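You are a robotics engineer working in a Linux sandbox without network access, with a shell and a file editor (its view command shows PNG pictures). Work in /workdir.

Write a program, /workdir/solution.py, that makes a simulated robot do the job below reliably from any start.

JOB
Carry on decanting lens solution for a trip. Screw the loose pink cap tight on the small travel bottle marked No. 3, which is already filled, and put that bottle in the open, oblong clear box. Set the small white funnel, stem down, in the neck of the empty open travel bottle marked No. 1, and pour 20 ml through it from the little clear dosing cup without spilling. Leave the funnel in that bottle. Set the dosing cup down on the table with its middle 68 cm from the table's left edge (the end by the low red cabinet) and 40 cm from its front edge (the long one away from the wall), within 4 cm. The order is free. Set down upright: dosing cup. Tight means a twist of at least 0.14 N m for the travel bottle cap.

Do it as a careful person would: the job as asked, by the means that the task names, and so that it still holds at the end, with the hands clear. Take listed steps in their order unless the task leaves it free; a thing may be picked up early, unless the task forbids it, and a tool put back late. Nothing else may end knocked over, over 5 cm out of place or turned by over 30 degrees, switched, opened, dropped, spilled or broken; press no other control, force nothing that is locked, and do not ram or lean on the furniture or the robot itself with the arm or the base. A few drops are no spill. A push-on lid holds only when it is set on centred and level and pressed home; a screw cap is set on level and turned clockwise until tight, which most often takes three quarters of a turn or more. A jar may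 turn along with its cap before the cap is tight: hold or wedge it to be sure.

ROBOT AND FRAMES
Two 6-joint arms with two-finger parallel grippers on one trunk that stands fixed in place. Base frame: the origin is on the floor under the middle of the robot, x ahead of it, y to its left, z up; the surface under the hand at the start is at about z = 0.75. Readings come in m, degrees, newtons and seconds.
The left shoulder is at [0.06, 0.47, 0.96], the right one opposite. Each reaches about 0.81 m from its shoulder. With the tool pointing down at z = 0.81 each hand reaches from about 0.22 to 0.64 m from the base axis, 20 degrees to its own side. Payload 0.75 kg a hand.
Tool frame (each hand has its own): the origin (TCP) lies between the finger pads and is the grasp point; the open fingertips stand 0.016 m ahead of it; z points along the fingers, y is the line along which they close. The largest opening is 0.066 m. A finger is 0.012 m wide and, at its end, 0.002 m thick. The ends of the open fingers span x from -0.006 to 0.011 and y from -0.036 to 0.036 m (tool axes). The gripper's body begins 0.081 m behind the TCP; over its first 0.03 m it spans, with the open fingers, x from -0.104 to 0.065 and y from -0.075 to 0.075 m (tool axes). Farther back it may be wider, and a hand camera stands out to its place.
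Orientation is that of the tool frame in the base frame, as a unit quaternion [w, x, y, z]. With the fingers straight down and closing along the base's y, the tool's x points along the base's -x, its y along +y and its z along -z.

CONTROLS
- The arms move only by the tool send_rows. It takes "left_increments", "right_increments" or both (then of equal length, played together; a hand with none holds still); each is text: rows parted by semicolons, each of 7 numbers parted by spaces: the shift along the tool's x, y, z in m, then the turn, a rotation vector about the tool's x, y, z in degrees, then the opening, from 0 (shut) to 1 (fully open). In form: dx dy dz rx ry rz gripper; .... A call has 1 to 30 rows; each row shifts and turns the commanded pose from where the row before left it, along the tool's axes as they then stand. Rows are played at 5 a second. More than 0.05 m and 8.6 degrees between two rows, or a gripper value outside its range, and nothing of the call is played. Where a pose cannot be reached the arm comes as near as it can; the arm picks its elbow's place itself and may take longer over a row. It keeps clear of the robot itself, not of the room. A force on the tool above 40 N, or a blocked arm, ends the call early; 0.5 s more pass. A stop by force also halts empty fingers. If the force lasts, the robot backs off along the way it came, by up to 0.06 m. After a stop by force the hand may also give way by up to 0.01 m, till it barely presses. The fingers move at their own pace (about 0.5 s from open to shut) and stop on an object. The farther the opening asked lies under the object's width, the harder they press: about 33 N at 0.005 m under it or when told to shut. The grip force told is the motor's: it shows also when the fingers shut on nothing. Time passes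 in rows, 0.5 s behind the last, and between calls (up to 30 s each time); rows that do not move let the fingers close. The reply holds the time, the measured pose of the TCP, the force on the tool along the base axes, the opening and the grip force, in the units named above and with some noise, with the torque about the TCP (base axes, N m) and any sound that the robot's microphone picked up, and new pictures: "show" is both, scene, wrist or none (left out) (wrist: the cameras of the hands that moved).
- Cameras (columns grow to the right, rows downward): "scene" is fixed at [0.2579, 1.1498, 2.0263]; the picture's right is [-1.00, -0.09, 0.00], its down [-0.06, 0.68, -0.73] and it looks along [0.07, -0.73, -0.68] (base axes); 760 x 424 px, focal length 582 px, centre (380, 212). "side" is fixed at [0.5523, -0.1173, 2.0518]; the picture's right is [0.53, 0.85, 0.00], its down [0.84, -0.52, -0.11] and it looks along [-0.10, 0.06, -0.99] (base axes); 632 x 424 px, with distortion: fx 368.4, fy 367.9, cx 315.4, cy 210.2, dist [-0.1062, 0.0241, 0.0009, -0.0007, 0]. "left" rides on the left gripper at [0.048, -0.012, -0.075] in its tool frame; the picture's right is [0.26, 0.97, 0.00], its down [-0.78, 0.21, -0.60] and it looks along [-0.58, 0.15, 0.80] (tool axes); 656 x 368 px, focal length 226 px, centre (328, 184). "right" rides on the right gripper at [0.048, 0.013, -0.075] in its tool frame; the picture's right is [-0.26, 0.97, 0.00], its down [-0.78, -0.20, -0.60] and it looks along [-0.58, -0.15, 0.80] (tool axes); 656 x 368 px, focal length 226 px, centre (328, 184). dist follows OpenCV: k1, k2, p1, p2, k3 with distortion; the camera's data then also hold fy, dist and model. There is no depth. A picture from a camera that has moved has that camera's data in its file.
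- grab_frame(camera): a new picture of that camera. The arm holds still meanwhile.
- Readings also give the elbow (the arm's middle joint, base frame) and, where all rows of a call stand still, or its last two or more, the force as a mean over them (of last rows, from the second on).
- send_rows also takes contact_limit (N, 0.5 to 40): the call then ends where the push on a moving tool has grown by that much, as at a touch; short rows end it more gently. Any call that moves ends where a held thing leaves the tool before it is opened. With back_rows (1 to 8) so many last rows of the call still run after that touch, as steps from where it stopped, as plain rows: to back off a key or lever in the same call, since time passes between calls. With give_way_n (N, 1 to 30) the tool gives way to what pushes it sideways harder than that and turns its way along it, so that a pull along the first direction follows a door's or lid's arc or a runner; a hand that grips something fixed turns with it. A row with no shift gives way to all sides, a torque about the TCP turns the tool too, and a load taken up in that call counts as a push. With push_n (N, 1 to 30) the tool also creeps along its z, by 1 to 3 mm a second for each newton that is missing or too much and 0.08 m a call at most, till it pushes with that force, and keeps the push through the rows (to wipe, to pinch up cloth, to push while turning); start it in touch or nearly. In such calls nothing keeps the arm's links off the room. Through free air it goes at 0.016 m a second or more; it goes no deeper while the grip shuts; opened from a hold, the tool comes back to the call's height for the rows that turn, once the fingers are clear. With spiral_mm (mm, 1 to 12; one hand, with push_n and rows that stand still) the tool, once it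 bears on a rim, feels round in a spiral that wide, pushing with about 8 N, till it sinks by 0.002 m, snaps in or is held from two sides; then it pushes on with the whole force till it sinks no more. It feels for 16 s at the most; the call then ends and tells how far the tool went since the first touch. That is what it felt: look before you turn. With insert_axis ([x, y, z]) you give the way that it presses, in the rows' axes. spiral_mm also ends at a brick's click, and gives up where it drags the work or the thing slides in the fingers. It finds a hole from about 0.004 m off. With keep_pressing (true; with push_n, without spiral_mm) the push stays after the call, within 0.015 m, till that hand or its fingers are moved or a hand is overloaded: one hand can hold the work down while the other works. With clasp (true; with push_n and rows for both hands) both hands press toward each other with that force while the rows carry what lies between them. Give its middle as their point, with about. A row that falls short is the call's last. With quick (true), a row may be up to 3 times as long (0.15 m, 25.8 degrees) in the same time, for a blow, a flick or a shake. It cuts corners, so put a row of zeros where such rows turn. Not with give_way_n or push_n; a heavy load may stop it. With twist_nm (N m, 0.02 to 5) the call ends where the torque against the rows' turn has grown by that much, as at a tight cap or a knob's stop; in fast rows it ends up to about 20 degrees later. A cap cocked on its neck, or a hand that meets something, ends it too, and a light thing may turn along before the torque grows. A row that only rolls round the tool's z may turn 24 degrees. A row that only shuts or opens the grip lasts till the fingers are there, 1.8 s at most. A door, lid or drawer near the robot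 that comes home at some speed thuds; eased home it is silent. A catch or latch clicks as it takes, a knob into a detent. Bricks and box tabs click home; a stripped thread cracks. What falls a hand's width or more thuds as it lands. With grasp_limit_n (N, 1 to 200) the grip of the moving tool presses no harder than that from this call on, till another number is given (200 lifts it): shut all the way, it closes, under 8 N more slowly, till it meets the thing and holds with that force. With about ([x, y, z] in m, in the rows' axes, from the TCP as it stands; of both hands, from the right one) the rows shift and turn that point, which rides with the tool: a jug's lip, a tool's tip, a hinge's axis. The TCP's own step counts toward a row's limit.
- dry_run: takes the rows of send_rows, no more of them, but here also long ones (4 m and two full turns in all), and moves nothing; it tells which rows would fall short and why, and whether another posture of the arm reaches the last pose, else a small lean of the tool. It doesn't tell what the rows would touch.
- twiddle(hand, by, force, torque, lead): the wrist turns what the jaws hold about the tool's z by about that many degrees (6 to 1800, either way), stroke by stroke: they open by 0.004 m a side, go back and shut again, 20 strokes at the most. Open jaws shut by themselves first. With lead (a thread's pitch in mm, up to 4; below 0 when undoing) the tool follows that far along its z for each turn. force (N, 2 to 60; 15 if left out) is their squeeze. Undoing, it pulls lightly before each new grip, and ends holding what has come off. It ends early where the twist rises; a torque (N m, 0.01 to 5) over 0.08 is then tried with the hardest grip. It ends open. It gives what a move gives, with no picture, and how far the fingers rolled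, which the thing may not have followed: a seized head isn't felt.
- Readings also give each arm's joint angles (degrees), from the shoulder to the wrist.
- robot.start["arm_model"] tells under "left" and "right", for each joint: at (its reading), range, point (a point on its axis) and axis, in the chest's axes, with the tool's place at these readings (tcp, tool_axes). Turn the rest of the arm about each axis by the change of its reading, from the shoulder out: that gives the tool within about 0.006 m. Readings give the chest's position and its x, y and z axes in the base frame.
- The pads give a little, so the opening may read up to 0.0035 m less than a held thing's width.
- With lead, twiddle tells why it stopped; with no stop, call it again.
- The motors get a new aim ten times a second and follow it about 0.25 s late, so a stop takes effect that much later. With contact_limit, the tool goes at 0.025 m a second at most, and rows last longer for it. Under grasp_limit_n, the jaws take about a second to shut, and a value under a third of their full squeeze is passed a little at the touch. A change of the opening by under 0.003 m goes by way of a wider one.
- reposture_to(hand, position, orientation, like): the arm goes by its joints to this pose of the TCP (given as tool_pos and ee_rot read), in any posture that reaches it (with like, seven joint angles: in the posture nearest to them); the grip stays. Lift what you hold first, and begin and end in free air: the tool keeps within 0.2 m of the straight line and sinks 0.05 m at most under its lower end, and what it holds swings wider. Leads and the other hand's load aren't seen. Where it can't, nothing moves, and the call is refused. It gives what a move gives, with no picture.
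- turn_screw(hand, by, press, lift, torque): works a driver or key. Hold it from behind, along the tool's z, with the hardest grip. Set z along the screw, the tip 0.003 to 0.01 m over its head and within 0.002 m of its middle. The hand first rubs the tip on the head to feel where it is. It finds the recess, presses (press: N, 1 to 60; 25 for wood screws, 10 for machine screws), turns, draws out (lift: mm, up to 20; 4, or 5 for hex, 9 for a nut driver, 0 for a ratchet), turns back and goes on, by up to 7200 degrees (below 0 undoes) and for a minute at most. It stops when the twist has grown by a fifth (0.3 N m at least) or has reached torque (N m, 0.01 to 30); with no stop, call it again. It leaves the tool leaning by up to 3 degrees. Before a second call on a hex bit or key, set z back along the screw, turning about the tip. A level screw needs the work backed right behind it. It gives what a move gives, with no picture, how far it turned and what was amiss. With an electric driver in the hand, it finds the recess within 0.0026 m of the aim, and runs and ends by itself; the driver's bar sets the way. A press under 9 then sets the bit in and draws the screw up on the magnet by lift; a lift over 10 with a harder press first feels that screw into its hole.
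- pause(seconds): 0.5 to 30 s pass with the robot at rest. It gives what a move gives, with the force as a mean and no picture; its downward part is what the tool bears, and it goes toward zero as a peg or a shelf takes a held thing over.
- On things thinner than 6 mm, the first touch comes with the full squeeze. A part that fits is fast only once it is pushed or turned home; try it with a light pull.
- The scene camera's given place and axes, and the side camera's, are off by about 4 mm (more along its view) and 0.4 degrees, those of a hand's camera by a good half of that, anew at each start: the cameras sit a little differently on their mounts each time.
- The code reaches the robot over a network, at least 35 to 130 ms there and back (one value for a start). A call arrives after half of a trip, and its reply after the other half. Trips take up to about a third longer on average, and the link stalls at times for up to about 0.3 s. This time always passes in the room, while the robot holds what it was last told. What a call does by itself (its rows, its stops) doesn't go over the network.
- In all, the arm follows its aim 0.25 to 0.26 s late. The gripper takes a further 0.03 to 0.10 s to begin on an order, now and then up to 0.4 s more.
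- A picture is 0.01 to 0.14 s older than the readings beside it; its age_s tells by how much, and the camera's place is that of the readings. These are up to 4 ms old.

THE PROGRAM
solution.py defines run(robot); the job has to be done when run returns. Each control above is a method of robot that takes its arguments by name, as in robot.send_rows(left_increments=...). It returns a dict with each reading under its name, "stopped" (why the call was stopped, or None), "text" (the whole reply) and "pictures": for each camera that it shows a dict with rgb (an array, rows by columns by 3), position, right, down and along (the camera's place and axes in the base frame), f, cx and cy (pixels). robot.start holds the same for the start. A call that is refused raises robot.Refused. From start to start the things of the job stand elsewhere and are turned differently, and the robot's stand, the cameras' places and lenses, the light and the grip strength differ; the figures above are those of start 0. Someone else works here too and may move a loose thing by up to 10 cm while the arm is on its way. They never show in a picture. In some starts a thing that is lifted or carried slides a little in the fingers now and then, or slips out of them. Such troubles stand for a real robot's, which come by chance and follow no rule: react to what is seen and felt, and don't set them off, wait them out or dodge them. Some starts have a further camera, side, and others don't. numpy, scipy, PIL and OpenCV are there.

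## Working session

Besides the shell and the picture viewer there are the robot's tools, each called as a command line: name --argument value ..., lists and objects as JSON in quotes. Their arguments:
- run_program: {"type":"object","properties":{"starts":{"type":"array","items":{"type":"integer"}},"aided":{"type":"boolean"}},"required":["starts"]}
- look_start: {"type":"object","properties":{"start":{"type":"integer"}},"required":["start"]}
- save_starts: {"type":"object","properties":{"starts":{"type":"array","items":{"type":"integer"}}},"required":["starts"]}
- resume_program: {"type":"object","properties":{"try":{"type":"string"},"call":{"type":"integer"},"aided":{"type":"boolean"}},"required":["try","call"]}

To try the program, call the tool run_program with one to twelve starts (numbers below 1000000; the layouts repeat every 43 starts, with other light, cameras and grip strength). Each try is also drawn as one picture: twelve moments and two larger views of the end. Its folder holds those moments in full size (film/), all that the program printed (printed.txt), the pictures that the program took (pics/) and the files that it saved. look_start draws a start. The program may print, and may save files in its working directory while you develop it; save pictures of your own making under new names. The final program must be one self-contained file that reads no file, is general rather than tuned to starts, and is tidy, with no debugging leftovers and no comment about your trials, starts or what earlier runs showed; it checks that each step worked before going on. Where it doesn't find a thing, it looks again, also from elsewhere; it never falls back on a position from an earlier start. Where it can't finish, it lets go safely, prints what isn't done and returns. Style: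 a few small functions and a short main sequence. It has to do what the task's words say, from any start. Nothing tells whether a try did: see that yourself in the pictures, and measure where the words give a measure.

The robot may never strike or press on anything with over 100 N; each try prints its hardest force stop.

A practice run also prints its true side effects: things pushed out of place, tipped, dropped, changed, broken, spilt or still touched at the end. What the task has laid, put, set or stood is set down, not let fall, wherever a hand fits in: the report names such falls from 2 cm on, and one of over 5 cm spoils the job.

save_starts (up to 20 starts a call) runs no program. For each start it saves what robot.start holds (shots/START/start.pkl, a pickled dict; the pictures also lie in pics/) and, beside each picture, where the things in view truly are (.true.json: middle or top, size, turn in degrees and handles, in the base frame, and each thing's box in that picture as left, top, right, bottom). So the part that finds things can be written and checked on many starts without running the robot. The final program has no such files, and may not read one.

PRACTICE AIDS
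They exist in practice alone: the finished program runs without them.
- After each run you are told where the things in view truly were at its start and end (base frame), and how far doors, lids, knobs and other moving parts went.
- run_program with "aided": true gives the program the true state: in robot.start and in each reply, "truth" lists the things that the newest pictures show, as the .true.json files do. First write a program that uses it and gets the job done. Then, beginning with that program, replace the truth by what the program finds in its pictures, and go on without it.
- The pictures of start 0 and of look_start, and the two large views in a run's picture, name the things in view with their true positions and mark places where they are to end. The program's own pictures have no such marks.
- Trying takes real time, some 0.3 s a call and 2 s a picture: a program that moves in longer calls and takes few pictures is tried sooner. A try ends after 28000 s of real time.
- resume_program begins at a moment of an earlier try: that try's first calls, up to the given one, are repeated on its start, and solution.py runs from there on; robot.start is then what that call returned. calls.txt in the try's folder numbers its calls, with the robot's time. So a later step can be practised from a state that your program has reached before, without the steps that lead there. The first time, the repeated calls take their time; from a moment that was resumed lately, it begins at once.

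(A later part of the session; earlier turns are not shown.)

```bash
cd /workdir; cat src/a_head.py src/b_arm.py
```

```text
"""Cap and pack the filled travel bottle, fill the empty one through the funnel, park the cup.

The wood has almost no blue in it, so clear, white and pink things stand out in the blue
channel, and their outlines are fitted there. Every sighting also calibrates the joint
readings, so that the hands go where the cameras see things. Lengths are in m, angles in degrees.
"""
from collections import namedtuple
from copy import copy

import cv2
import numpy as np
from scipy.ndimage import map_coordinates
from scipy.optimize import least_squares, minimize
from scipy.spatial.transform import Rotation

TABLE = 0.75
SAFE = 0.125  # the height over the table from which on nothing is in the way
STAND = (0.175, 0.084)  # the front of the robot's stand, and its height over the table
UP = np.array([0.0, 0.0, 1.0])
ORIGIN = np.zeros(3)

# Outlines of the round things as (radius, height), from the foot up.
CAP = np.array([(12.8, 0), (12.8, 21.4), (12.3, 22)]) / 1000
CUP = np.array([(15.5, 0), (20.4, 41)]) / 1000
FUNNEL = np.array([(4.9, 0), (6, 24.8), (24.5, 51), (25.3, 56)]) / 1000
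BOTTLE = np.array([(15.7, 0), (16.7, 2), (16.7, 52.4), (15.7, 55.2), (9.3, 61), (9.3, 79)]) / 1000
CAPPED = np.vstack([BOTTLE[:4], [0.0128, 0.058], CAP[1:] + [0, 0.063]])
FUNNELLED = np.vstack([BOTTLE, FUNNEL[2:] + [0, 0.052]])
BOX_RIM, BOX_FLOOR = np.array([(81, 45, 61), (70, 35, 0)]) / 1000  # half length, half width, height


class Trouble(Exception):
    """A step did not work out."""


# ---------------------------------------------------------------- geometry

def about_y(degrees):
    c, s = np.cos(np.radians(degrees)), np.sin(np.radians(degrees))
    return np.array([[c, 0, s], [0, 1, 0], [-s, 0, c]])


def about_z(degrees):
    c, s = np.cos(np.radians(degrees)), np.sin(np.radians(degrees))
    return np.array([[c, -s, 0], [s, c, 0], [0, 0, 1]])


def unit(v):
    return v / np.linalg.norm(v, axis=-1, keepdims=True)


def apart(a, b):
    """The level distance between two places."""
    return float(np.hypot(a[0] - b[0], a[1] - b[1]))


def angle(a, b):
    return float(np.degrees(np.arccos(np.clip(unit(a) @ unit(b), -1, 1))))


def on_table(xy, height=0.0):
    return np.array([xy[0], xy[1], TABLE + height])


class Pose(namedtuple("Pose", "origin axes")):
    def place(self, local):
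        return self.origin + np.asarray(local) @ self.axes.T

    def local(self, place):
        return (np.asarray(place) - self.origin) @ self.axes

    def then(self, other):
        return Pose(self.place(other.origin), self.axes @ other.axes)

    def to(self, other):
        """The other pose as seen from this one."""
        return Pose(self.local(other.origin), self.axes.T @ other.axes)


def standing(foot, axis):
    """The pose of a round thing."""
    across = unit(np.cross(axis, [0.3, 0.9, 0.1]))
    return Pose(foot, np.transpose([across, np.cross(axis, across), axis]))


def given_camera(picture):
    return Pose(np.array(picture["position"]), np.transpose([picture[k] for k in ("right", "down", "along")]))


# ---------------------------------------------------------------- arms

UPPER_ARM, FOREARM, HAND = np.array([0.06, 0.0, 0.3]), 0.3, 0.1997
JOINT_LOW = np.array([-170, -100, 32, -170, -100, -172])
JOINT_HIGH = np.array([170, 67, 172, 170, 120, 172])
JOINT_DOUBT = np.array([1.2, 1.5, 1.5, 3.5, 2.5, 3.0])  # how far the readings may be off
LEAD_RISING = np.array([0.07, -0.25, 0.05, 0, 0.1, 0])  # how far a joint's aim has to lead it
LEAD_FALLING = np.array([-0.07, -1.6, -0.7, 0, -0.3, 0])

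Load = namedtuple("Load", "thing foot up")  # a held thing, with its foot and axis in tool axes


def leaning(tilt, roll=0.0):
    """The vertical in the axes of a tool that leans outward from straight down and is rolled."""
    return (about_y(180 - tilt) @ about_z(roll))[2]


class Arm:
    """One arm. Its joints are heading, shoulder, elbow, forearm roll, wrist and tool roll."""

    def __init__(self, robot, side, readings):
        self.robot, self.side, self.readings = robot, side, readings
        self.shoulder = np.array([0.06, 0.47 if side == "left" else -0.47, 0.96])
        self.offsets = np.zeros(6)  # true joint angles less their readings
        self.camera = self.read_pose().to(given_camera(readings["pictures"][side]))  # in tool axes
        self.aim, self.synced = self.joints(), False
        self.up, self.opening, self.load = -UP, 1.0, None

    def read(self, name):
        return self.readings[f"{self.side}_{name}"]

    def chain(self, q):
        fore = about_z(q[0]) @ about_y(q[1] + q[2])
        axes = fore @ about_z(q[3]) @ about_y(q[4]) @ about_z(q[5])
        elbow = self.shoulder + about_z(q[0]) @ about_y(q[1]) @ UPPER_ARM
        return Pose(elbow + FOREARM * fore[:, 2] + HAND * axes[:, 2], axes)

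    def read_pose(self):
        axes = Rotation.from_quat(np.roll(self.read("ee_rot"), -1)).as_matrix()
        return Pose(np.array(self.read("tool_pos")), axes)

    def joints(self):
        """The joint readings, sharpened with the finer reading of the tool's place."""
        q = np.delete(self.read("joint angles"), 2) * ([-1, 1, 1, -1, 1, -1] if self.side == "left" else 1)
        at = self.chain(q).origin
        slopes = np.array([self.chain(q + step).origin - at for step in np.eye(6)]).T
        return q + np.linalg.lstsq(slopes, self.read("tool_pos") - at, rcond=None)[0]

    def pose(self):
        """Where the tool truly is."""
        return self.chain(self.joints() + self.offsets)

    def posture(self, place, up, point=ORIGIN, roll=None):
        """Joint readings that bring a point of the tool to a place with its direction `up` vertical.

        With `roll` the last joint is set and the forearm levels the tool. Without it the forearm
        stays unrolled, which lets the wrist pass through straight. None if it is out of reach.
        """
        tilt = angle(up, -UP)
        if roll is None and tilt < 12:
            roll = self.aim[5]
        q = np.zeros(6)
        q[0] = np.degrees(np.arctan2(*(place - self.shoulder)[1::-1]))
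        q[5] = np.degrees(np.arctan2(up[1], -up[0])) if roll is None else roll
        axes = about_z(q[0]) @ about_y(180 - tilt) @ about_z(q[5])
        wrist = place - axes @ (point + HAND * UP) - self.shoulder
        if np.linalg.norm(wrist) > 0.615:
            return None
        span = min(np.linalg.norm(wrist), 0.595)
        bend = np.degrees(np.arccos(span / 0.606))
        q[1:3] = angle(wrist, UP) - bend - 11, 2 * bend + 11
        q[4] = 180 - tilt - q[1] - q[2]
        free = [0, 1, 2, 4, 5] if roll is None else [0, 1, 2, 3, 4]

        def miss(q):
            tool = self.chain(q + self.offsets)
            return np.r_[tool.place(point) - place, 0.2 * (tool.axes @ up - UP)]

        for _ in range(12):
            error = miss(q)
            if np.linalg.norm(error) < 1e-5:
                return q if np.all((JOINT_LOW < q) & (q < JOINT_HIGH)) else None
            slopes = np.array([miss(q + 0.01 * np.eye(6)[j]) - error for j in free]).T / 0.01
            q[free] -= np.clip(np.linalg.lstsq(slopes, error, rcond=None)[0], -15, 15)
        return None

    def call(self, control, **arguments):
        reply = getattr(self.robot, control)(**arguments)
        self.readings.update(reply)
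        if reply["stopped"] or "short" in reply["text"] or "push_n" in arguments:
            self.aim, self.synced = self.joints(), False
        return reply

    def rows(self, steps, **options):
        """Play steps given as shift and turn in tool axes."""
        text = "; ".join(" ".join(f"{v:.6f}" for v in (*step, self.opening)) for step in steps)
        return self.call("send_rows", **{f"{self.side}_increments": text}, **options)

    def sync(self):
        """Make the robot's own aim known again by naming it outright."""
        goal = self.aim * [1, 1, 1, abs(self.aim[3]) > 1.5, 1, 1]
        tool = self.chain(goal)
        like = np.insert(goal * ([-1, 1, 1, -1, 1, -1] if self.side == "left" else 1), 2, 0)
        self.call("reposture_to", hand=self.side, position=tool.origin.tolist(), like=like.tolist(),
                  orientation=np.roll(Rotation.from_matrix(tool.axes).as_quat(), 1).tolist())
        self.aim, self.synced = goal, True

    def step(self, start, end):
        """The row that leads from one posture to another."""
        step = self.chain(start).to(self.chain(end))
        return np.r_[step.origin, Rotation.from_matrix(step.axes).as_rotvec(degrees=True)]

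    def follow(self, aims, speed):
        """Lead the aim through joint positions, starting and ending softly."""
        aims = np.vstack([self.aim, *(np.linspace(p, q, 2 + int(np.abs(p - q).max() / 8))[1:]
                                      for p, q in zip([self.aim, *aims], aims))])
        lengths = [max(*np.linalg.norm(self.step(p, q).reshape(2, 3), axis=1) * [1, 0.0065], 0.006 * np.abs(p - q).max())
                   for p, q in zip(aims, aims[1:])]
        marks = np.r_[0, np.cumsum(np.add(lengths, 1e-6))]
        ends = np.linspace(0, marks[-1], 2 + int(marks[-1] / (3.8 * speed)))
        for start, end in zip(ends, ends[1:]):
            t = np.linspace(0, 1, 2 + int(1.5 * (end - start) / (0.2 * speed)))[1:]
            steps = []
            for mark in start + (end - start) * t * t * (3 - 2 * t):
                q = np.array([np.interp(mark, marks, column) for column in aims.T])
                if abs(q[4]) < 2 and mark < marks[-1]:
                    q[4] = np.copysign(2, q[4])  # the robot's own solver sticks at a straight wrist
                steps.append(self.step(self.aim, q))
                self.aim = q
            reply = self.rows(steps + [np.zeros(6)])
            if reply["stopped"] or "short" in reply["text"]:
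                raise Trouble(f"the {self.side} arm was held up: {reply['stopped'] or 'out of reach'}")

    def glide(self, postures, speed=0.15):
        """Go through postures, aiming as far ahead of each joint as its friction needs."""
        if not self.synced:
            self.sync()
        now = self.joints()
        lag, aims = self.aim - now, []
        for goal in postures:
            lag = np.where(goal > now + 0.05, np.maximum(lag, LEAD_RISING), lag)
            lag = np.where(goal < now - 0.05, np.minimum(lag, LEAD_FALLING), lag)
            aims.append(goal + lag * [1, 1, 1, 0, 1, 0])
            now = goal
        self.follow(aims, speed)

    def reach(self, place, up, point=ORIGIN, roll=None):
        posture = self.posture(place, up, point, roll)
        if posture is None:
            raise Trouble(f"the {self.side} arm cannot reach {np.round(place, 2)}")
        return posture

    def go(self, place, up, point=ORIGIN, roll=None, speed=0.15, within=np.inf):
        """Bring a point of the tool to a place along a straight line, and correct what is left."""
        goal = self.reach(place, up, point, roll)
        start, count = self.pose().place(point), int(np.linalg.norm(place - self.pose().place(point)) / 0.03) + 1
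        way = [self.posture(start + t * (place - start), unit(self.up + t * (up - self.up)), point,
                            None if roll is None else self.aim[5] + t * (roll - self.aim[5]))
               for t in np.arange(1, count) / count] if angle(up, self.up) < 5 else []
        self.up = up
        self.glide([q for q in way if q is not None] + [goal], speed)
        for _ in range(4):
            if np.linalg.norm((self.pose().place(point) - place) * [1, 1, 0.6]) > within:
                self.glide([goal], speed)

    def rise(self):
        shortfall = TABLE + SAFE + self.hang(self.up) - self.pose().origin[2]
        if shortfall > 0.008:
            self.go(self.pose().origin + shortfall * UP, self.up, speed=0.1)

    def hang(self, up):
        """How far the fingers or their load hang below the TCP."""
        return max(0.02, -self.load.foot @ up if self.load else 0)

    def travel(self, place, up, point=ORIGIN, roll=None):
        """Go to a place by way of the safe height."""
        self.rise()
        shortfall = TABLE + SAFE + self.hang(up) + point @ up - place[2]
        self.go(place + max(shortfall, 0) * UP, up, point, roll, speed=0.12 if self.load else 0.2)
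        if shortfall > 0:
            self.go(place, up, point, roll, speed=0.1)

    def home_in(self, place, up, point):
        """Sink in small steps till a point of the tool is right above a place."""
        for height in (0.016, 0.009, 0.005, *[0.003] * 6):
            self.go(place + height * UP, up, point, speed=0.04)
            if height < 0.006 and apart(self.pose().place(point), place) < 0.0008:
                break

    def park(self):
        wrist = self.shoulder + [0.27, 0, 0.26]
        if not self.synced or apart(self.pose().place(-HAND * UP), wrist) > 0.02:
            self.travel(wrist, self.load.up if self.load else -UP, -HAND * UP, None if self.load else 0)

    def view(self):
        picture = self.rows([np.zeros(6)], show="wrist")["pictures"][self.side]
        return View(picture, self.pose().then(self.camera))

    def grip(self, width, force=None):
        """Open the fingers to a width, or shut them with a force."""
        self.opening = min(width / 0.066, 1.0)
        self.rows([np.zeros(6)] * (8 if force else 3), **({"grasp_limit_n": force} if force else {}))

    def balls(self, gap):
        """The hand as balls in tool axes: x, y, z and radius."""
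        finger = np.linspace([0.003, gap / 2 + 0.001, 0.009, 0.008], [0, gap / 2 + 0.012, -0.065, 0.024], 6)
        rail = [[x, y, -0.1, 0.024] for x in (-0.015, 0.015) for y in np.linspace(-0.055, 0.055, 5)]
        return np.vstack([finger, finger * [1, -1, 1, 1], rail, [*self.camera.origin, 0.015],
                          [-0.08, 0, -0.11, 0.035], [0, 0, -0.15, 0.04], [0, 0, -0.2, 0.04]])
```

```bash
cd /workdir; cat src/c_vision.py src/d_world.py
```

```text
# ---------------------------------------------------------------- pictures

EDGE_BLOOM = 0.4  # pixels by which blur widens a bright thing
FINGERTIPS = np.array([[0.0083, -0.0335, 0.016], [0.0080, 0.0335, 0.016]])  # their inner corners

Fit = namedtuple("Fit", "foot axis score")


class View:
    """A picture with its camera and the maps that outlines are fitted to."""

    def __init__(self, picture, camera=None):
        self.picture, self.camera = picture, camera or given_camera(picture)
        self.focal = np.array([picture["f"], picture.get("fy", picture["f"])])
        self.centre = np.array([picture["cx"], picture["cy"]]) - 0.5
        self.dist = picture.get("dist", (0, 0))
        rgb = picture["rgb"].astype(np.float32)
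        red, green, blue = cv2.split(cv2.GaussianBlur(rgb, (0, 0), 1.2))
        self.wood = (blue < 0.45 * red) & (green < 0.75 * red) & (green > 0.4 * red) & (red > 35)
        level = np.percentile(red[self.wood], 70) if self.wood.sum() > 500 else 150
        self.rgb = rgb * np.float32(150 / level)
        pink = (blue > 0.95 * green) & (green < 0.8 * red) & (blue > 0.5 * red) & (red - green > 0.05 * level)
        self.pink = pink.astype(np.float32)
        dark = ((red - blue < 0.12 * level) & (red < 0.42 * level) & ~pink).astype(np.uint8)
        dark = cv2.dilate(cv2.morphologyEx(dark, cv2.MORPH_OPEN, np.ones((7, 7))), np.ones((7, 7)))
        self.free = np.pad(1 - dark[2:-2, 2:-2], 2).astype(np.float32)  # not hidden by the robot
        self.grey = np.clip((np.minimum(blue, green - 0.2 * red) / (red + 1) - 0.36) / 0.12, -1, 1) * self.free
        self.shade_with(self.rgb[..., 2])

    def shade_with(self, shade):
        """Choose the map in which things are brighter than the wood."""
        self.shade = cv2.GaussianBlur(shade, (0, 0), 0.6)
        slope = np.dstack(np.gradient(np.log(cv2.GaussianBlur(self.shade, (0, 0), 0.7) + 15))[::-1])
        self.slope = slope * (self.free / np.sqrt((slope ** 2).sum(2) + 0.05 ** 2))[..., None]
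        return self

    def pinkness(self):
        """This view for the pink cap, which has little blue in it when the hand shades it."""
        return copy(self).shade_with(np.maximum(2 * (self.rgb[..., 2] - self.rgb[..., 1]) + 150, 0))

    def stretch(self, x):
        r2 = (x * x).sum(-1, keepdims=True)
        return 1 + self.dist[0] * r2 + self.dist[1] * r2 * r2

    def project(self, places):
        x = self.camera.local(places)
        x = x[..., :2] / np.maximum(x[..., 2:], 1e-3)
        return x * self.stretch(x) * self.focal + self.centre

    def ray(self, pixels):
        seen = x = (np.asarray(pixels) - self.centre) / self.focal
        for _ in range(5):
            x = seen / self.stretch(x)
        return unit(np.concatenate([x, np.ones_like(x[..., :1])], -1) @ self.camera.axes.T)

    def at_height(self, pixels, z):
        rays = self.ray(pixels)
        return self.camera.origin + rays * (z - self.camera.origin[2]) / rays[..., 2:]

    def hide(self, shape, foot, axis):
        """Leave out what lies behind a round thing."""
        turns = np.linspace(0, 2 * np.pi, 24)
        rings = [standing(foot, axis).place(np.c_[np.cos(turns), np.sin(turns), np.ones(24)] * [r + 0.001, r + 0.001, z])
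                 for r, z in shape]
        for pair in zip(rings, rings[1:]):
            cv2.fillConvexPoly(self.free, cv2.convexHull(self.project(np.vstack(pair)).astype(np.int32)), 0)
        self.slope, self.grey = self.slope * self.free[..., None], self.grey * self.free


def sample(image, pixels):
    return map_coordinates(image, np.moveaxis(pixels, -1, 0)[::-1], order=1, mode="nearest")


def silhouette(shape, eye):
    """Points and outward normals of a round shape's outline as seen from an eye, in its own axes."""
    sides = np.diff(shape, axis=0)
    slants = np.r_[-np.pi / 2, np.arctan2(-sides[:, 0], sides[:, 1]), np.pi / 2]
    parts, around = [], np.linspace(0, 2 * np.pi, 72, endpoint=False)
    for (r, z), low, high in zip(shape, slants, slants[1:]):
        slant = np.arctan((r - eye[0] * np.cos(around) - eye[1] * np.sin(around)) / (eye[2] - z + 1e-9))
        parts.append(np.stack(np.broadcast_arrays(r, z, around, slant), 1)[(low <= slant) & (slant <= high)])
    for corner, side, slant in zip(shape, sides, slants[1:]):
        count = 1 + int(np.linalg.norm(side) / 0.0015)
        r, z = (corner + side * (np.arange(count)[:, None] + 0.5) / count).T
        cosine = (r + np.tan(slant) * (z - eye[2])) / (np.hypot(*eye[:2]) + 1e-9)
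        for sign in (1, -1):
            turn = np.arctan2(eye[1], eye[0]) + sign * np.arccos(np.clip(cosine, -1, 1))
            parts.append(np.stack(np.broadcast_arrays(r, z, turn, slant), 1)[np.abs(cosine) < 1])
    r, z, turn, slant = np.vstack(parts).T
    points = np.c_[r * np.cos(turn), r * np.sin(turn), z]
    normals = np.c_[np.cos(slant) * np.cos(turn), np.cos(slant) * np.sin(turn), np.sin(slant)]
    levels = np.r_[shape[:, 1], np.linspace(0, shape[-1, 1], 30)]
    along = (levels - eye[2]) / (points[:, 2:] - eye[2] + 1e-9)
    passing = np.hypot(*(eye[i] + along * (points[:, i:i + 1] - eye[i]) for i in (0, 1)))
    outer = (passing - np.interp(levels, shape[:, 1], shape[:, 0])).min(1) > -2e-4
    return points[outer], normals[outer]


def outline(view, shape, foot, axis):
    """The outline of a thing in a view: places, pixels and the pixels' outward normals."""
    body = standing(foot, axis)
    points, normals = silhouette(shape, body.local(view.camera.origin))
    places = body.place(points)
    pixels = view.project(places)
    keep = np.unique(np.round(pixels / 1.5), axis=0, return_index=True)[1]
    return places[keep], pixels[keep], unit((normals @ body.axes.T @ view.camera.axes)[keep, :2])


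def slide(view, shape, foot, axis, span):
    """Shift an outline across the view, at three distances, to where the edges suit it best."""
    fits = []
    sight = foot + axis * shape[:, 1].mean() - view.camera.origin
    for scale in (0.94, 1.0, 1.06):
        tried = foot + sight * (scale - 1)
        _, pixels, normals = outline(view, shape, tried, axis)
        pixel_size = scale * max(sight @ view.camera.axes[:, 2], 0.03) / view.focal[0]
        reach = 1 + int(span / pixel_size)
        inside = np.all((pixels > -reach) & (pixels < np.add(view.shade.shape[::-1], reach - 1)), axis=1)
        slope = np.pad(view.slope, ((2 * reach,) * 2, (2 * reach,) * 2, (0, 0)))
        votes = np.zeros((2 * reach + 1,) * 2)
        for (u, v), normal in zip(np.round(pixels[inside]).astype(int) + reach, normals[inside]):
            votes -= slope[v:v + 2 * reach + 1, u:u + 2 * reach + 1] @ normal
        shift = np.array(np.unravel_index(votes.argmax(), votes.shape)[::-1]) - reach
        fits.append(Fit(tried + view.camera.axes[:, :2] @ shift * pixel_size, axis, votes.max() / len(pixels)))
    return max(fits, key=lambda fit: fit.score)


def nearest_edges(view, pixels, normals, reach):
    """How far outward of each outline pixel the edge lies, and how clear it is (0 to 1)."""
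    steps = np.arange(-reach - 2, reach + 2.01, 0.25)
    shade = sample(view.shade, pixels[:, None] + steps[:, None] * normals[:, None])
    fall, steps = shade[:, :-6] - shade[:, 6:], steps[3:-3]
    clear = np.tanh(fall / (shade[:, 6:] + 15) / 0.6) * np.exp(-0.5 * (steps / reach) ** 2)
    clear *= (fall >= np.roll(fall, 1, 1)) & (fall >= np.roll(fall, -1, 1))
    return steps[clear.argmax(1)] - EDGE_BLOOM, np.clip(clear.max(1), 0, 1) * sample(view.free, pixels)


def snap(view, shape, foot, axis, lean):
    """Draw an outline onto the nearest edges; its axis may change by about `lean` degrees."""
    turned = np.zeros(3)
    stiffness = 2 / np.r_[[0.02] * 3, [np.radians(lean)] * 3]
    for reach in (4, 3, 2, 2, 1.5, 1.5):
        places, pixels, normals = outline(view, shape, foot, axis)
        gaps, clear = nearest_edges(view, pixels, normals, reach)
        middle = foot + axis * shape[:, 1].mean()
        nudges = [*np.eye(3), *(np.cross(e, places - middle) for e in np.eye(3))]
        slopes = np.array([((view.project(places + 1e-5 * n) - pixels) * normals).sum(1) for n in nudges]).T / 1e-5
        change = np.zeros(6)
        for _ in range(5):
            weights = np.sqrt(clear / (1 + ((gaps - slopes @ change) / (0.3 * reach)) ** 2))
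            change = np.linalg.lstsq(np.vstack([slopes * weights[:, None], np.diag(stiffness)]),
                                     np.r_[gaps * weights, stiffness * np.r_[ORIGIN, -turned]], rcond=None)[0]
        turned += change[3:]
        axis = Rotation.from_rotvec(change[3:]).apply(axis)
        foot = middle + change[:3] - axis * shape[:, 1].mean()
    seen = max(sample(view.free, pixels).sum(), 0.5 * len(pixels))
    return Fit(foot, axis, (clear * np.exp(-0.5 * (gaps - slopes @ change) ** 2)).sum() / seen)


def locate(view, shape, foot, axis=UP, span=0.02, lean=2.0):
    """Fit a thing that is within about `span` of where it is expected."""
    for width in (span, 0.004):
        foot = slide(view, shape, foot, axis, width).foot
    return snap(view, shape, foot, axis, lean)


def score_spots(view, shape, spots):
    """How well a standing shape suits the edges at each of many spots, and how much of it is in view."""
    scores, seen = np.zeros((2, len(spots)))
    toward = (view.camera.origin - spots) @ [1, 1j, 0]
    rings = np.round(np.abs(toward) / 0.05)
    maps = np.dstack([view.slope, view.free])
    for ring in np.unique(rings):
        these = rings == ring
        points, normals = silhouette(shape, np.array([0.05 * ring, 0, view.camera.origin[2] - TABLE]))
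        keep = np.unique(np.round(points / 0.004), axis=0, return_index=True)[1]
        turn = np.exp(1j * np.angle(toward[these]))[:, None]
        points, normals = (np.stack(np.broadcast_arrays((turn * (v @ [1, 1j, 0])).real, (turn * (v @ [1, 1j, 0])).imag,
                                                        v[:, 2]), -1) for v in (points[keep], normals[keep]))
        pixels = view.project(spots[these, None] + points).astype(np.float32)
        found = cv2.remap(maps, pixels, None, cv2.INTER_LINEAR)
        scores[these] = -(found[..., :2] * unit(normals @ view.camera.axes[:, :2])).sum(2).mean(1)
        seen[these] = found[..., 2].mean(1)
    return scores, seen


def foot_colour(view, colour, shape, fit):
    """The median of a colour map over the lowest part of a fitted thing."""
    across = unit(np.cross(fit.axis, view.camera.origin - fit.foot))
    heights, turns = np.mgrid[0.004:0.012:5j, -0.7:0.7:7j][..., None]
    around = np.cos(turns) * np.cross(across, fit.axis) + np.sin(turns) * across
    return np.median(sample(colour, view.project(fit.foot + heights * fit.axis + 0.9 * shape[0, 0] * around)))


def box_score(view, box):
    """How grey it is within the outline of the box (x, y, yaw), and how little so around it."""
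    ring = np.c_[np.cos(np.arange(40) * np.pi / 20), np.sin(np.arange(40) * np.pi / 20), np.ones(40)]
    ring = np.sign(ring) * np.abs(ring) ** 0.35
    corners = Pose(on_table(box), about_z(box[2])).place(np.vstack([ring * BOX_RIM, ring * BOX_FLOOR]))
    hull = cv2.convexHull(view.project(corners).astype(np.float32))[:, 0]
    hull = np.vstack([hull, hull[0]])
    way = np.r_[0, np.cumsum(np.linalg.norm(np.diff(hull, axis=0), axis=1))]
    edge = np.transpose([np.interp(np.linspace(0, way[-1], 80), way, column) for column in hull.T])
    inner, outer = (sample(view.grey, edge.mean(0) + np.multiply.outer(sizes, edge - edge.mean(0))).mean()
                    for sizes in ([0.6, 0.8, 0.9, 0.96], [1.04, 1.1, 1.2]))
    return (inner - outer) / 2


def fit_box(view, xy):
    """The x, y and yaw of the box near a place, and the score of that fit."""
    shifts = np.mgrid[-0.04:0.04:5j, -0.04:0.04:5j, 0:160:9j].reshape(3, -1).T
    guess = max(shifts + [*xy[:2], 0], key=lambda box: box_score(view, box))
    best = minimize(lambda box: -box_score(view, box), guess, method="Nelder-Mead",
                    options=dict(initial_simplex=guess + np.vstack([ORIGIN, np.diag([0.01, 0.01, 10])]), maxfev=120))
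    return best.x, -best.fun


def wood_end(view, lines):
    """The place where the wood ends on lines that lead off the table side by side, or None."""
    pixels = view.project(lines)
    seen = sample(view.free, pixels)
    wood = (2 * sample(view.wood.astype(np.float32), pixels) - 1) * seen
    end = np.cumsum(wood.sum(0)).argmax()
    before, after = wood[:, max(end - 8, 0):end + 1].mean(1), wood[:, end:end + 9].mean(1)
    return lines[0, end] if 8 <= end < lines.shape[1] - 8 and np.mean(before - after > 1.2) > 0.3 else None


def fingertip_pixels(pictures, side):
    """The inner corners of the open fingertips: they stay dark while the background changes."""
    red = np.max([picture["rgb"][..., 0] for picture in pictures], axis=0).astype(np.float32)
    red = red if side == "left" else red[:, ::-1]
    corners = []
    for corner, outward in (((234, 96), (1, -1)), ((382, 134), (-0.3, -1))):
        patch = cv2.resize(red[corner[1]:corner[1] + 40, corner[0]:corner[0] + 40], None, fx=4, fy=4)
        dark = np.argwhere(patch < np.percentile(patch, [4, 60]).mean())[:, ::-1] / 4 - 0.375 + corner
        corners.append(dark[np.argmax(dark @ outward)])
    return np.array(corners) if side == "left" else np.array(corners)[::-1] * [-1, 1] + [red.shape[1] - 1, 0]


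def seat_camera(arm, pictures):
    """Shift a hand's camera to where it sees the open fingertips in their true place."""
    rays = View(pictures[0], arm.camera).ray(fingertip_pixels(pictures, arm.side))
    tips = FINGERTIPS if arm.side == "left" else FINGERTIPS[::-1] * [1, -1, 1]
    across = np.eye(3) - rays[:, :, None] * rays[:, None]
    shift = np.linalg.solve(across.sum(0) + 0.03 * np.eye(3), np.einsum("nij,nj->i", across, tips - arm.camera.origin))
    if np.linalg.norm(shift) < 0.006:
        arm.camera = Pose(arm.camera.origin + shift, arm.camera.axes)
# ---------------------------------------------------------------- what is where

SURE_FIT, FAIR_FIT = 0.5, 0.33  # scores that tell a thing from others, and that tell it is still there
GRID = np.stack(np.meshgrid(np.arange(0.19, 0.78, 0.003), np.arange(-0.56, 0.45, 0.003), TABLE, indexing="ij"), -1)[:, :, 0]

Sighting = namedtuple("Sighting", "arm joints mark seen")


class Mark:
    """A spot on the table where a thing has stood still."""

    def __init__(self, xy):
        self.guess = self.xy = np.array(xy[:2])


class Thing:
    """A round thing, gripped at the height `waist`. Its foot is None unless it is known to stand there."""

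    def __init__(self, name, shape, waist, force):
        self.name, self.shape, self.waist, self.force = name, shape, waist, force
        self.height, self.width = shape[-1, 1], 2 * shape[:, 0].max()
        self.opening = min(self.width + 0.024, 0.066)
        self.foot = self.mark = None

    def stand(self, xy):
        self.foot, self.mark = on_table(xy), Mark(xy)

    def at(self, height):
        return self.foot + height * UP


class World:
    """The arms, the things, and all sightings, from which the errors of the joint readings are reckoned."""

    def __init__(self, robot):
        self.robot = robot
        readings = dict(robot.start)
        self.left, self.right = self.arms = [Arm(robot, side, readings) for side in ("left", "right")]
        self.cap, self.full, self.empty, self.funnel, self.cup = self.things = [
            Thing("the pink cap", CAP, 0.021, 200), Thing("bottle No. 3", BOTTLE, 0.046, 20),
            Thing("bottle No. 1", BOTTLE, 0.046, 10), Thing("the funnel", FUNNEL, 0.053, 7),
            Thing("the dosing cup", CUP, 0.025, 12)]
        self.capped = Thing("the capped bottle", CAPPED, 0.078, 200)
        self.funnelled = Thing("the bottle with the funnel", FUNNELLED, 0.046, 10)
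        self.box = self.bare = self.corner = None
        self.sightings = []

    def join(self, part, bottle, whole):
        """From now on, a bottle and the part on it are one thing."""
        self.things = [whole] + [thing for thing in self.things if thing not in (part, bottle)]
        whole.foot, whole.mark = bottle.foot, bottle.mark

    def use(self, arm):
        """Give an arm the room over the table."""
        (self.right if arm is self.left else self.left).park()
        return arm

    def nearest_arms(self, place):
        return sorted(self.arms, key=lambda arm: apart(arm.shoulder, place))

    def posts(self, *but):
        """All that stands on the table but some things, as upright cylinders: x, y, radius and height."""
        posts = [(*thing.foot[:2], thing.width / 2, thing.height)
                 for thing in self.things if thing.foot is not None and thing not in but]
        if self.box is not None and "box" not in but:
            posts += [(*self.box[:2] + t * about_z(self.box[2])[:2, 0], 0.052, BOX_RIM[2]) for t in (-0.04, 0, 0.04)]
        return np.reshape(posts, (-1, 4))

    def gap(self, places, *but):
        """The level distance from places to whatever stands nearest."""
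        posts = self.posts(*but)
        return (np.linalg.norm(places[..., None, :2] - posts[:, :2], axis=-1) - posts[:, 2]).min(-1, initial=1)

    def room(self, arm, posture, opening, *but):
        """How far the hand keeps from the things and the robot's stand in a posture."""
        if posture is None:
            return -1
        balls, posts = arm.balls(opening), self.posts(*but)
        middles = arm.chain(posture + arm.offsets).place(balls[:, :3]) - TABLE * UP
        beside = np.c_[np.linalg.norm(middles[:, None, :2] - posts[:, :2], axis=2) - posts[:, 2], middles[:, 0] - STAND[0]]
        above = middles[:, 2:] - np.r_[posts[:, 3], STAND[1]]
        return (np.hypot(beside.clip(0), above.clip(0)) - balls[:, 3:]).min()

    def calibrate(self):
        marks = list({sighting.mark: None for sighting in self.sightings})

        def errors(x):
            offsets, spots = dict(zip(self.arms, x[:12].reshape(2, 6))), dict(zip(marks, x[12:].reshape(-1, 2)))
            found = [x[:12] / np.tile(JOINT_DOUBT, 2), *((spots[mark] - mark.guess) / 0.03 for mark in marks)]
            for arm, joints, mark, (middle, height) in self.sightings:
                camera = arm.chain(joints + offsets[arm]).then(arm.camera)
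                miss, far = camera.local(on_table(spots[mark], height)) - middle, np.linalg.norm(middle)
                deep = unit(middle) * (miss @ unit(middle))
                miss = (miss - deep) / (0.0007 + 0.003 * far) + deep / (0.001 + 0.05 * far ** 2)
                found.append(miss / (1 + miss @ miss / 9) ** 0.35)
            return np.concatenate(found)

        x = np.concatenate([self.left.offsets, self.right.offsets, *(mark.xy for mark in marks)])
        x = least_squares(errors, x, x_scale="jac", max_nfev=8).x
        self.left.offsets, self.right.offsets = x[:12].reshape(2, 6)
        for mark, xy in zip(marks, x[12:].reshape(-1, 2)):
            mark.xy = xy

    def sight(self, arm, view, thing, fit):
        """Take in a fit of a standing thing; this latest sighting says where it is."""
        height = thing.shape[:, 1].mean()
        middle = view.camera.local(fit.foot + height * fit.axis)
        self.sightings.append(Sighting(arm, arm.joints(), thing.mark, (middle, height)))
        self.calibrate()
        camera = arm.pose().then(arm.camera)
        ray = camera.axes @ middle
        ray *= (1 + (TABLE + height - camera.origin[2]) / ray[2]) / 2
        thing.foot = camera.origin + ray - height * UP

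    def suits(self, view, thing, fit):
        """Whether a fit is fair, stands on a free part of the table and has the thing's colour."""
        foot = view.at_height(view.project(fit.foot), TABLE)
        pink = foot_colour(view, view.pink, thing.shape, fit) > 0.5
        return (fit.score > FAIR_FIT and abs(fit.foot[2] - TABLE) < 0.035 and pink == (thing is self.cap)
                and self.gap(foot, thing, "box") > 0.005)

    def sees(self, arm, thing, view=None):
        """Whether a hand's camera finds a thing about where it was. If so, its place is renewed."""
        view = view or arm.view()
        fits = (locate(view, thing.shape, thing.foot, span=span) for span in (0.006, 0.025))
        fit = max((fit for fit in fits if self.suits(view, thing, fit)), key=lambda fit: fit.score, default=None)
        if fit:
            self.sight(arm, view, thing, fit)
        return bool(fit)
```

```bash
cd /workdir; cat src/e_search.py src/f_handling.py
```

```text
# ---------------------------------------------------------------- searching

def look_at(world, arm, place, tilt=35, roll=0, far=0.0):
    """A view of a place from an empty hand that points at it, or None if the arm cannot get there."""
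    for tilt in range(tilt, 56 if tilt else 1, 10):
        up = leaning(tilt, roll)
        point = UP * max(far, (TABLE + SAFE + 0.02 - place[2]) / np.cos(np.radians(tilt)))
        if not arm.load and arm.posture(place, up, point, None if tilt else roll) is not None:
            world.use(arm).travel(place, up, point, None if tilt else roll)
            return arm.view()
    return None


def survey(world, turn):
    """Views of the whole work place from the fixed cameras and, in each turn differently, from the hands."""
    for arm in world.arms:
        arm.park()
    views = [View(world.robot.grab_frame(camera=camera)["pictures"][camera])
             for camera in ("scene", "side") if camera in world.robot.start["pictures"]]
    for arm, side in zip(world.arms, (1, -1)):
        own = [look_at(world, arm, on_table((x - 0.03 * turn, side * (y - 0.05 * turn))), 25 - 5 * turn, far=0.3)
               for x, y in ((0.45, 0.3), (0.33, 0.1), (0.55, 0.07))]
        if all(own) and not world.sightings:
            seat_camera(arm, [view.picture for view in own])
        views += filter(None, own)
    return views


def likeness(views, shape):
    """A map of how well a standing shape suits all views, each of which may be off by a little."""
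    votes, weights = np.zeros((2, *GRID.shape[:2]))
    for view in views:
        inside = sample(view.free, view.project(GRID + shape[:, 1].mean() * UP)) > 0.5
        scores, seen = np.zeros((2, *inside.shape))
        scores[inside], seen[inside] = score_spots(view, shape, GRID[inside])
        votes += cv2.dilate(scores, cv2.getStructuringElement(cv2.MORPH_ELLIPSE, (13, 13))) * seen ** 2
        weights += seen ** 3
    return cv2.GaussianBlur(votes / (weights + 0.7), (0, 0), 2)


def greyness(views, height):
    """A map of how grey the table looks at a height: -1 for bare wood."""
    pixels = [view.project(GRID + height * UP) for view in views]
    return (sum(sample(view.grey, p) for view, p in zip(views, pixels))
            / (sum(sample(view.free, p) for view, p in zip(views, pixels)) + 0.3))


def peak(scores, radius):
    """The best place on a map, which is then struck off it."""
    place = GRID.reshape(-1, 3)[scores.argmax()]
    scores[np.linalg.norm(GRID - place, axis=2) < radius] = -np.inf
    return place


def sees_box(world, view, place):
    box, score = fit_box(view, place) if view else (None, 0)
    if score > 0.55:
        world.box = box
    return score > 0.55


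def find_box(world, views):
    grey = greyness(views, 0.03)
    scores = cv2.GaussianBlur(grey, (0, 0), 12) - 0.5 * cv2.GaussianBlur(grey, (0, 0), 30)
    for _ in range(4):
        place = peak(scores, 0.1)
        if any(sees_box(world, look_at(world, arm, place, 25, far=0.3), place) for arm in world.nearest_arms(place)):
            return


def recognise(world, arm, place, wanted):
    """Look at a place from close by, and take note if one of the wanted things stands there."""
    view = look_at(world, arm, place + 0.025 * UP)
    for span in (0.015, 0.035) if view else ():
        fits = [(locate(view, thing.shape, place, span=span, lean=3), thing) for thing in wanted]
        for fit, thing in sorted(fits, key=lambda pair: -pair[0].score):
            filled = foot_colour(view, view.grey, thing.shape, fit) > -0.4
            if (fit.score > SURE_FIT and world.suits(view, thing, fit)
                    and (thing.shape is not BOTTLE or filled == (thing is world.full))):
                thing.stand(fit.foot)
                world.sight(arm, view, thing, fit)
                return True
    return False


def find(world, *things):
    """Search for things, and for the box if its place is not known, till all are recognised."""
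    for thing in things:
        thing.foot = None
    for turn in range(3):
        views = survey(world, turn)
        world.bare = greyness(views, 0) < -0.3
        if world.box is None:
            find_box(world, views)
        maps = {thing: likeness(views, thing.shape) for thing in things if thing.foot is None}
        for _ in range(len(maps) + 3):
            wanted = [thing for thing in things if thing.foot is None]
            if wanted:
                scores = np.where(world.gap(GRID) > 0.015, np.max([maps[thing] for thing in wanted], axis=0), -1)
                place = peak(scores, 0.025)
                for scores_of_one in maps.values():
                    scores_of_one[np.isinf(scores)] = -1
                any(recognise(world, arm, place, wanted) for arm in world.nearest_arms(place))
        missing = [thing.name for thing in things if thing.foot is None] + ["the box"] * (world.box is None)
        if not missing:
            return
    raise Trouble(f"cannot find {' and '.join(missing)}")


def measure_edge(world, arm, middle, outward):
    """Where the table ends in a direction, seen by a hand or else by a fixed camera."""
    lines = (on_table(middle) + np.multiply.outer(np.arange(-0.12, 0.12, 0.01), np.cross(outward, UP))[:, None]
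             + np.multiply.outer(np.arange(-0.2, 0.2, 0.004), outward))
    for tilt, far in ((15, 0.3), (25, 0.38)):
        view = look_at(world, arm, on_table(middle), tilt, far=far)
        end = wood_end(view, lines) if view else None
        if end is not None:
            return end
    raise Trouble("cannot find the table's edges")


def take_stock(world):
    """Find everything, show each arm the things from several sides, and measure the table."""
    find(world, *(thing for thing in world.things if thing.foot is None))
    for arm in world.arms:
        near = sorted(world.things, key=lambda thing: apart(thing.foot, arm.shoulder))
        for middle, tilt, roll in [(near[0], 0, -90), (near[0], 0, 90), *((thing, 25, 0) for thing in near[1:4])]:
            view = look_at(world, arm, middle.at(0.025), tilt, roll)
            for thing in world.things:
                if view and apart(thing.foot, middle.foot) < 0.22 and sample(view.free, view.project([thing.foot]))[0]:
                    world.sees(arm, thing, view)
    for thing in world.things:
        thing.foot = on_table(thing.mark.xy)
    front = measure_edge(world, world.right, (0.18, -0.8), np.array([-1, 0, 0]))
    left = measure_edge(world, world.left, (0.5, 0.45), np.array([0, 1, 0]))
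    world.corner = np.array([front[0], left[1]])
# ---------------------------------------------------------------- handling

APPROACH = 0.07  # the last stretch to a thing, along the fingers
STILL = np.zeros(6)

Grip = namedtuple("Grip", "arm up roll")


def grips(arms, tilts):
    return [Grip(arm, leaning(tilt), roll) for tilt in tilts for arm in arms
            for roll in ((None,) if tilt else (0, -40, 40, -80, 80, -120, 120))]


def workable(world, grip, thing, foot, *but):
    """Whether a hand has the reach and the room to take a thing from a place or to put it there."""
    arm, up, roll = grip
    stations = [(on_table(foot, SAFE + thing.waist + 0.025), 0)] + [(foot + thing.waist * UP, t * APPROACH) for t in (0, 0.5, 1)]
    return all(world.room(arm, arm.posture(place, up, back * UP, roll), thing.opening, thing, *but) > 0.005
               for place, back in stations)


def first_workable(world, choice, thing, foot, *but):
    return next((grip for grip in choice if workable(world, grip, thing, foot, *but)), None)


def free_spot(world, thing, near, usable):
    """The nearest bare spot of the table that is usable, even if it is missed by a little."""
    bare = cv2.erode(world.bare.astype(np.uint8), np.ones((19, 19)), borderValue=0) > 0
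    spots = GRID[::5, ::5][(bare & (world.gap(GRID, thing) > thing.width / 2 + 0.03))[::5, ::5]]
    for spot in sorted(spots, key=lambda spot: apart(spot, near)):
        if all(usable(spot + about_z(turn) @ [0.01, 0, 0]) for turn in (0, 90, 180, 270)):
            return spot
    raise Trouble(f"there is no room for {thing.name}")


def check_load(arm):
    """Make sure that the hand still has its load and see how it sits. Returns the view past it."""
    thing, foot, up = arm.load
    view, tool = arm.view(), arm.pose()
    if arm.read("finger_gap") < 0.5 * thing.width - 0.004:
        arm.load = None
        raise Trouble(f"{thing.name} is not in the hand")
    fit = locate(view.pinkness() if thing.shape is CAP else view, thing.shape, tool.place(foot), tool.axes @ up, 0.008, 6)
    slid, turned = tool.local(fit.foot) - foot, fit.axis @ tool.axes - up
    if fit.score > FAIR_FIT:
        trust = 1 if np.linalg.norm(slid) > 0.004 else min((fit.score - FAIR_FIT) / 0.3, 1)
        arm.load = Load(thing, foot + trust * slid, unit(up + trust * turned))
    view.hide(thing.shape, tool.place(arm.load.foot), tool.axes @ arm.load.up)
    return view


def pick(world, grip, thing):
    arm, up, roll = grip
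    view = look_at(world, arm, thing.at(thing.height / 2), 25)
    if not (view and world.sees(arm, thing, view)):
        raise Trouble(f"{thing.name} is no longer where it was")
    arm.travel(thing.at(thing.waist), up, APPROACH * UP, roll)
    if not world.sees(arm, thing):
        raise Trouble(f"{thing.name} is no longer where it was")
    arm.grip(thing.opening)
    arm.go(thing.at(thing.waist), up, 0.03 * UP, speed=0.06)
    arm.go(thing.at(thing.waist), up, 0.002 * UP, speed=0.04, within=0.0015)
    arm.load, thing.foot = Load(thing, arm.pose().local(thing.foot) * [1, 0, 1], up), None
    arm.grip(0, thing.force)
    arm.rise()
    check_load(arm)


def release(arm):
    """Open the fingers and draw them back the way they came."""
    arm.grip(arm.load.thing.opening)
    arm.load = None
    arm.go(arm.pose().origin, arm.up, APPROACH * UP, speed=0.06)
    arm.grip(0.066)


def set_down(world, arm, foot, roll=None):
    thing = arm.load.thing
    world.use(arm).travel(foot + 0.025 * UP, arm.load.up, arm.load.foot, roll)
    check_load(arm)
    for height, speed in ((0.008, 0.05), (-0.002, 0.025)):
        arm.go(foot + height * UP, arm.load.up, arm.load.foot, speed=speed)
    release(arm)
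    thing.stand(foot)


def put_aside(world, arm, usable=lambda spot: True):
    """Stand the load on the nearest usable spot."""
    thing, held = arm.load.thing, Grip(arm, arm.load.up, None)
    spot = free_spot(world, thing, arm.pose().origin, lambda spot: workable(world, held, thing, spot) and usable(spot))
    set_down(world, arm, spot)
    if not world.sees(arm, thing):
        raise Trouble(f"{thing.name} is not standing where it was put")


def shift(world, thing, usable):
    """Move a thing to the nearest usable spot, unless it stands on one."""
    if not usable(thing.foot):
        choice = [grip for grip in grips(world.nearest_arms(thing.foot), (25, 15, 35, 0, 45))
                  if workable(world, grip, thing, thing.foot)]
        spot = free_spot(world, thing, thing.foot, lambda spot: usable(spot) and first_workable(world, choice, thing, spot))
        grip = first_workable(world, choice, thing, spot)
        pick(world, grip, thing)
        set_down(world, grip.arm, spot)
        if not world.sees(grip.arm, thing):
            raise Trouble(f"{thing.name} is not standing where it was put")


def take(world, thing, choice, serves=lambda grip: True):
    """Get a thing into a hand, with one of a choice of grips that serves for what comes next."""
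    choice = list(filter(serves, choice))
    for arm in world.arms:
        if arm.load and serves(Grip(arm, arm.load.up, None)):
            return arm
        if arm.load:
            put_aside(world, arm, lambda spot: first_workable(world, choice, thing, spot))
    shift(world, thing, lambda spot: first_workable(world, choice, thing, spot))
    grip = first_workable(world, choice, thing, thing.foot)
    if not grip:
        raise Trouble(f"there is no way to grip {thing.name}")
    pick(world, grip, thing)
    return grip.arm


def hover(world, arm, target, heights, back=0.0, roll=None):
    """Bring the load over a target, or `back` short of it, and see both. A moved target is sought anew."""
    for again in (True, False):
        for height in heights:
            place = target.at(height) + back * unit((arm.shoulder - target.foot) * [1, 1, 0])
            world.use(arm).go(place, arm.load.up, arm.load.foot, roll, speed=0.12)
            if not world.sees(arm, target, check_load(arm)):
                break
        else:
            return
        if again:
            find(world, target)
    raise Trouble(f"cannot see {target.name} from above")
```

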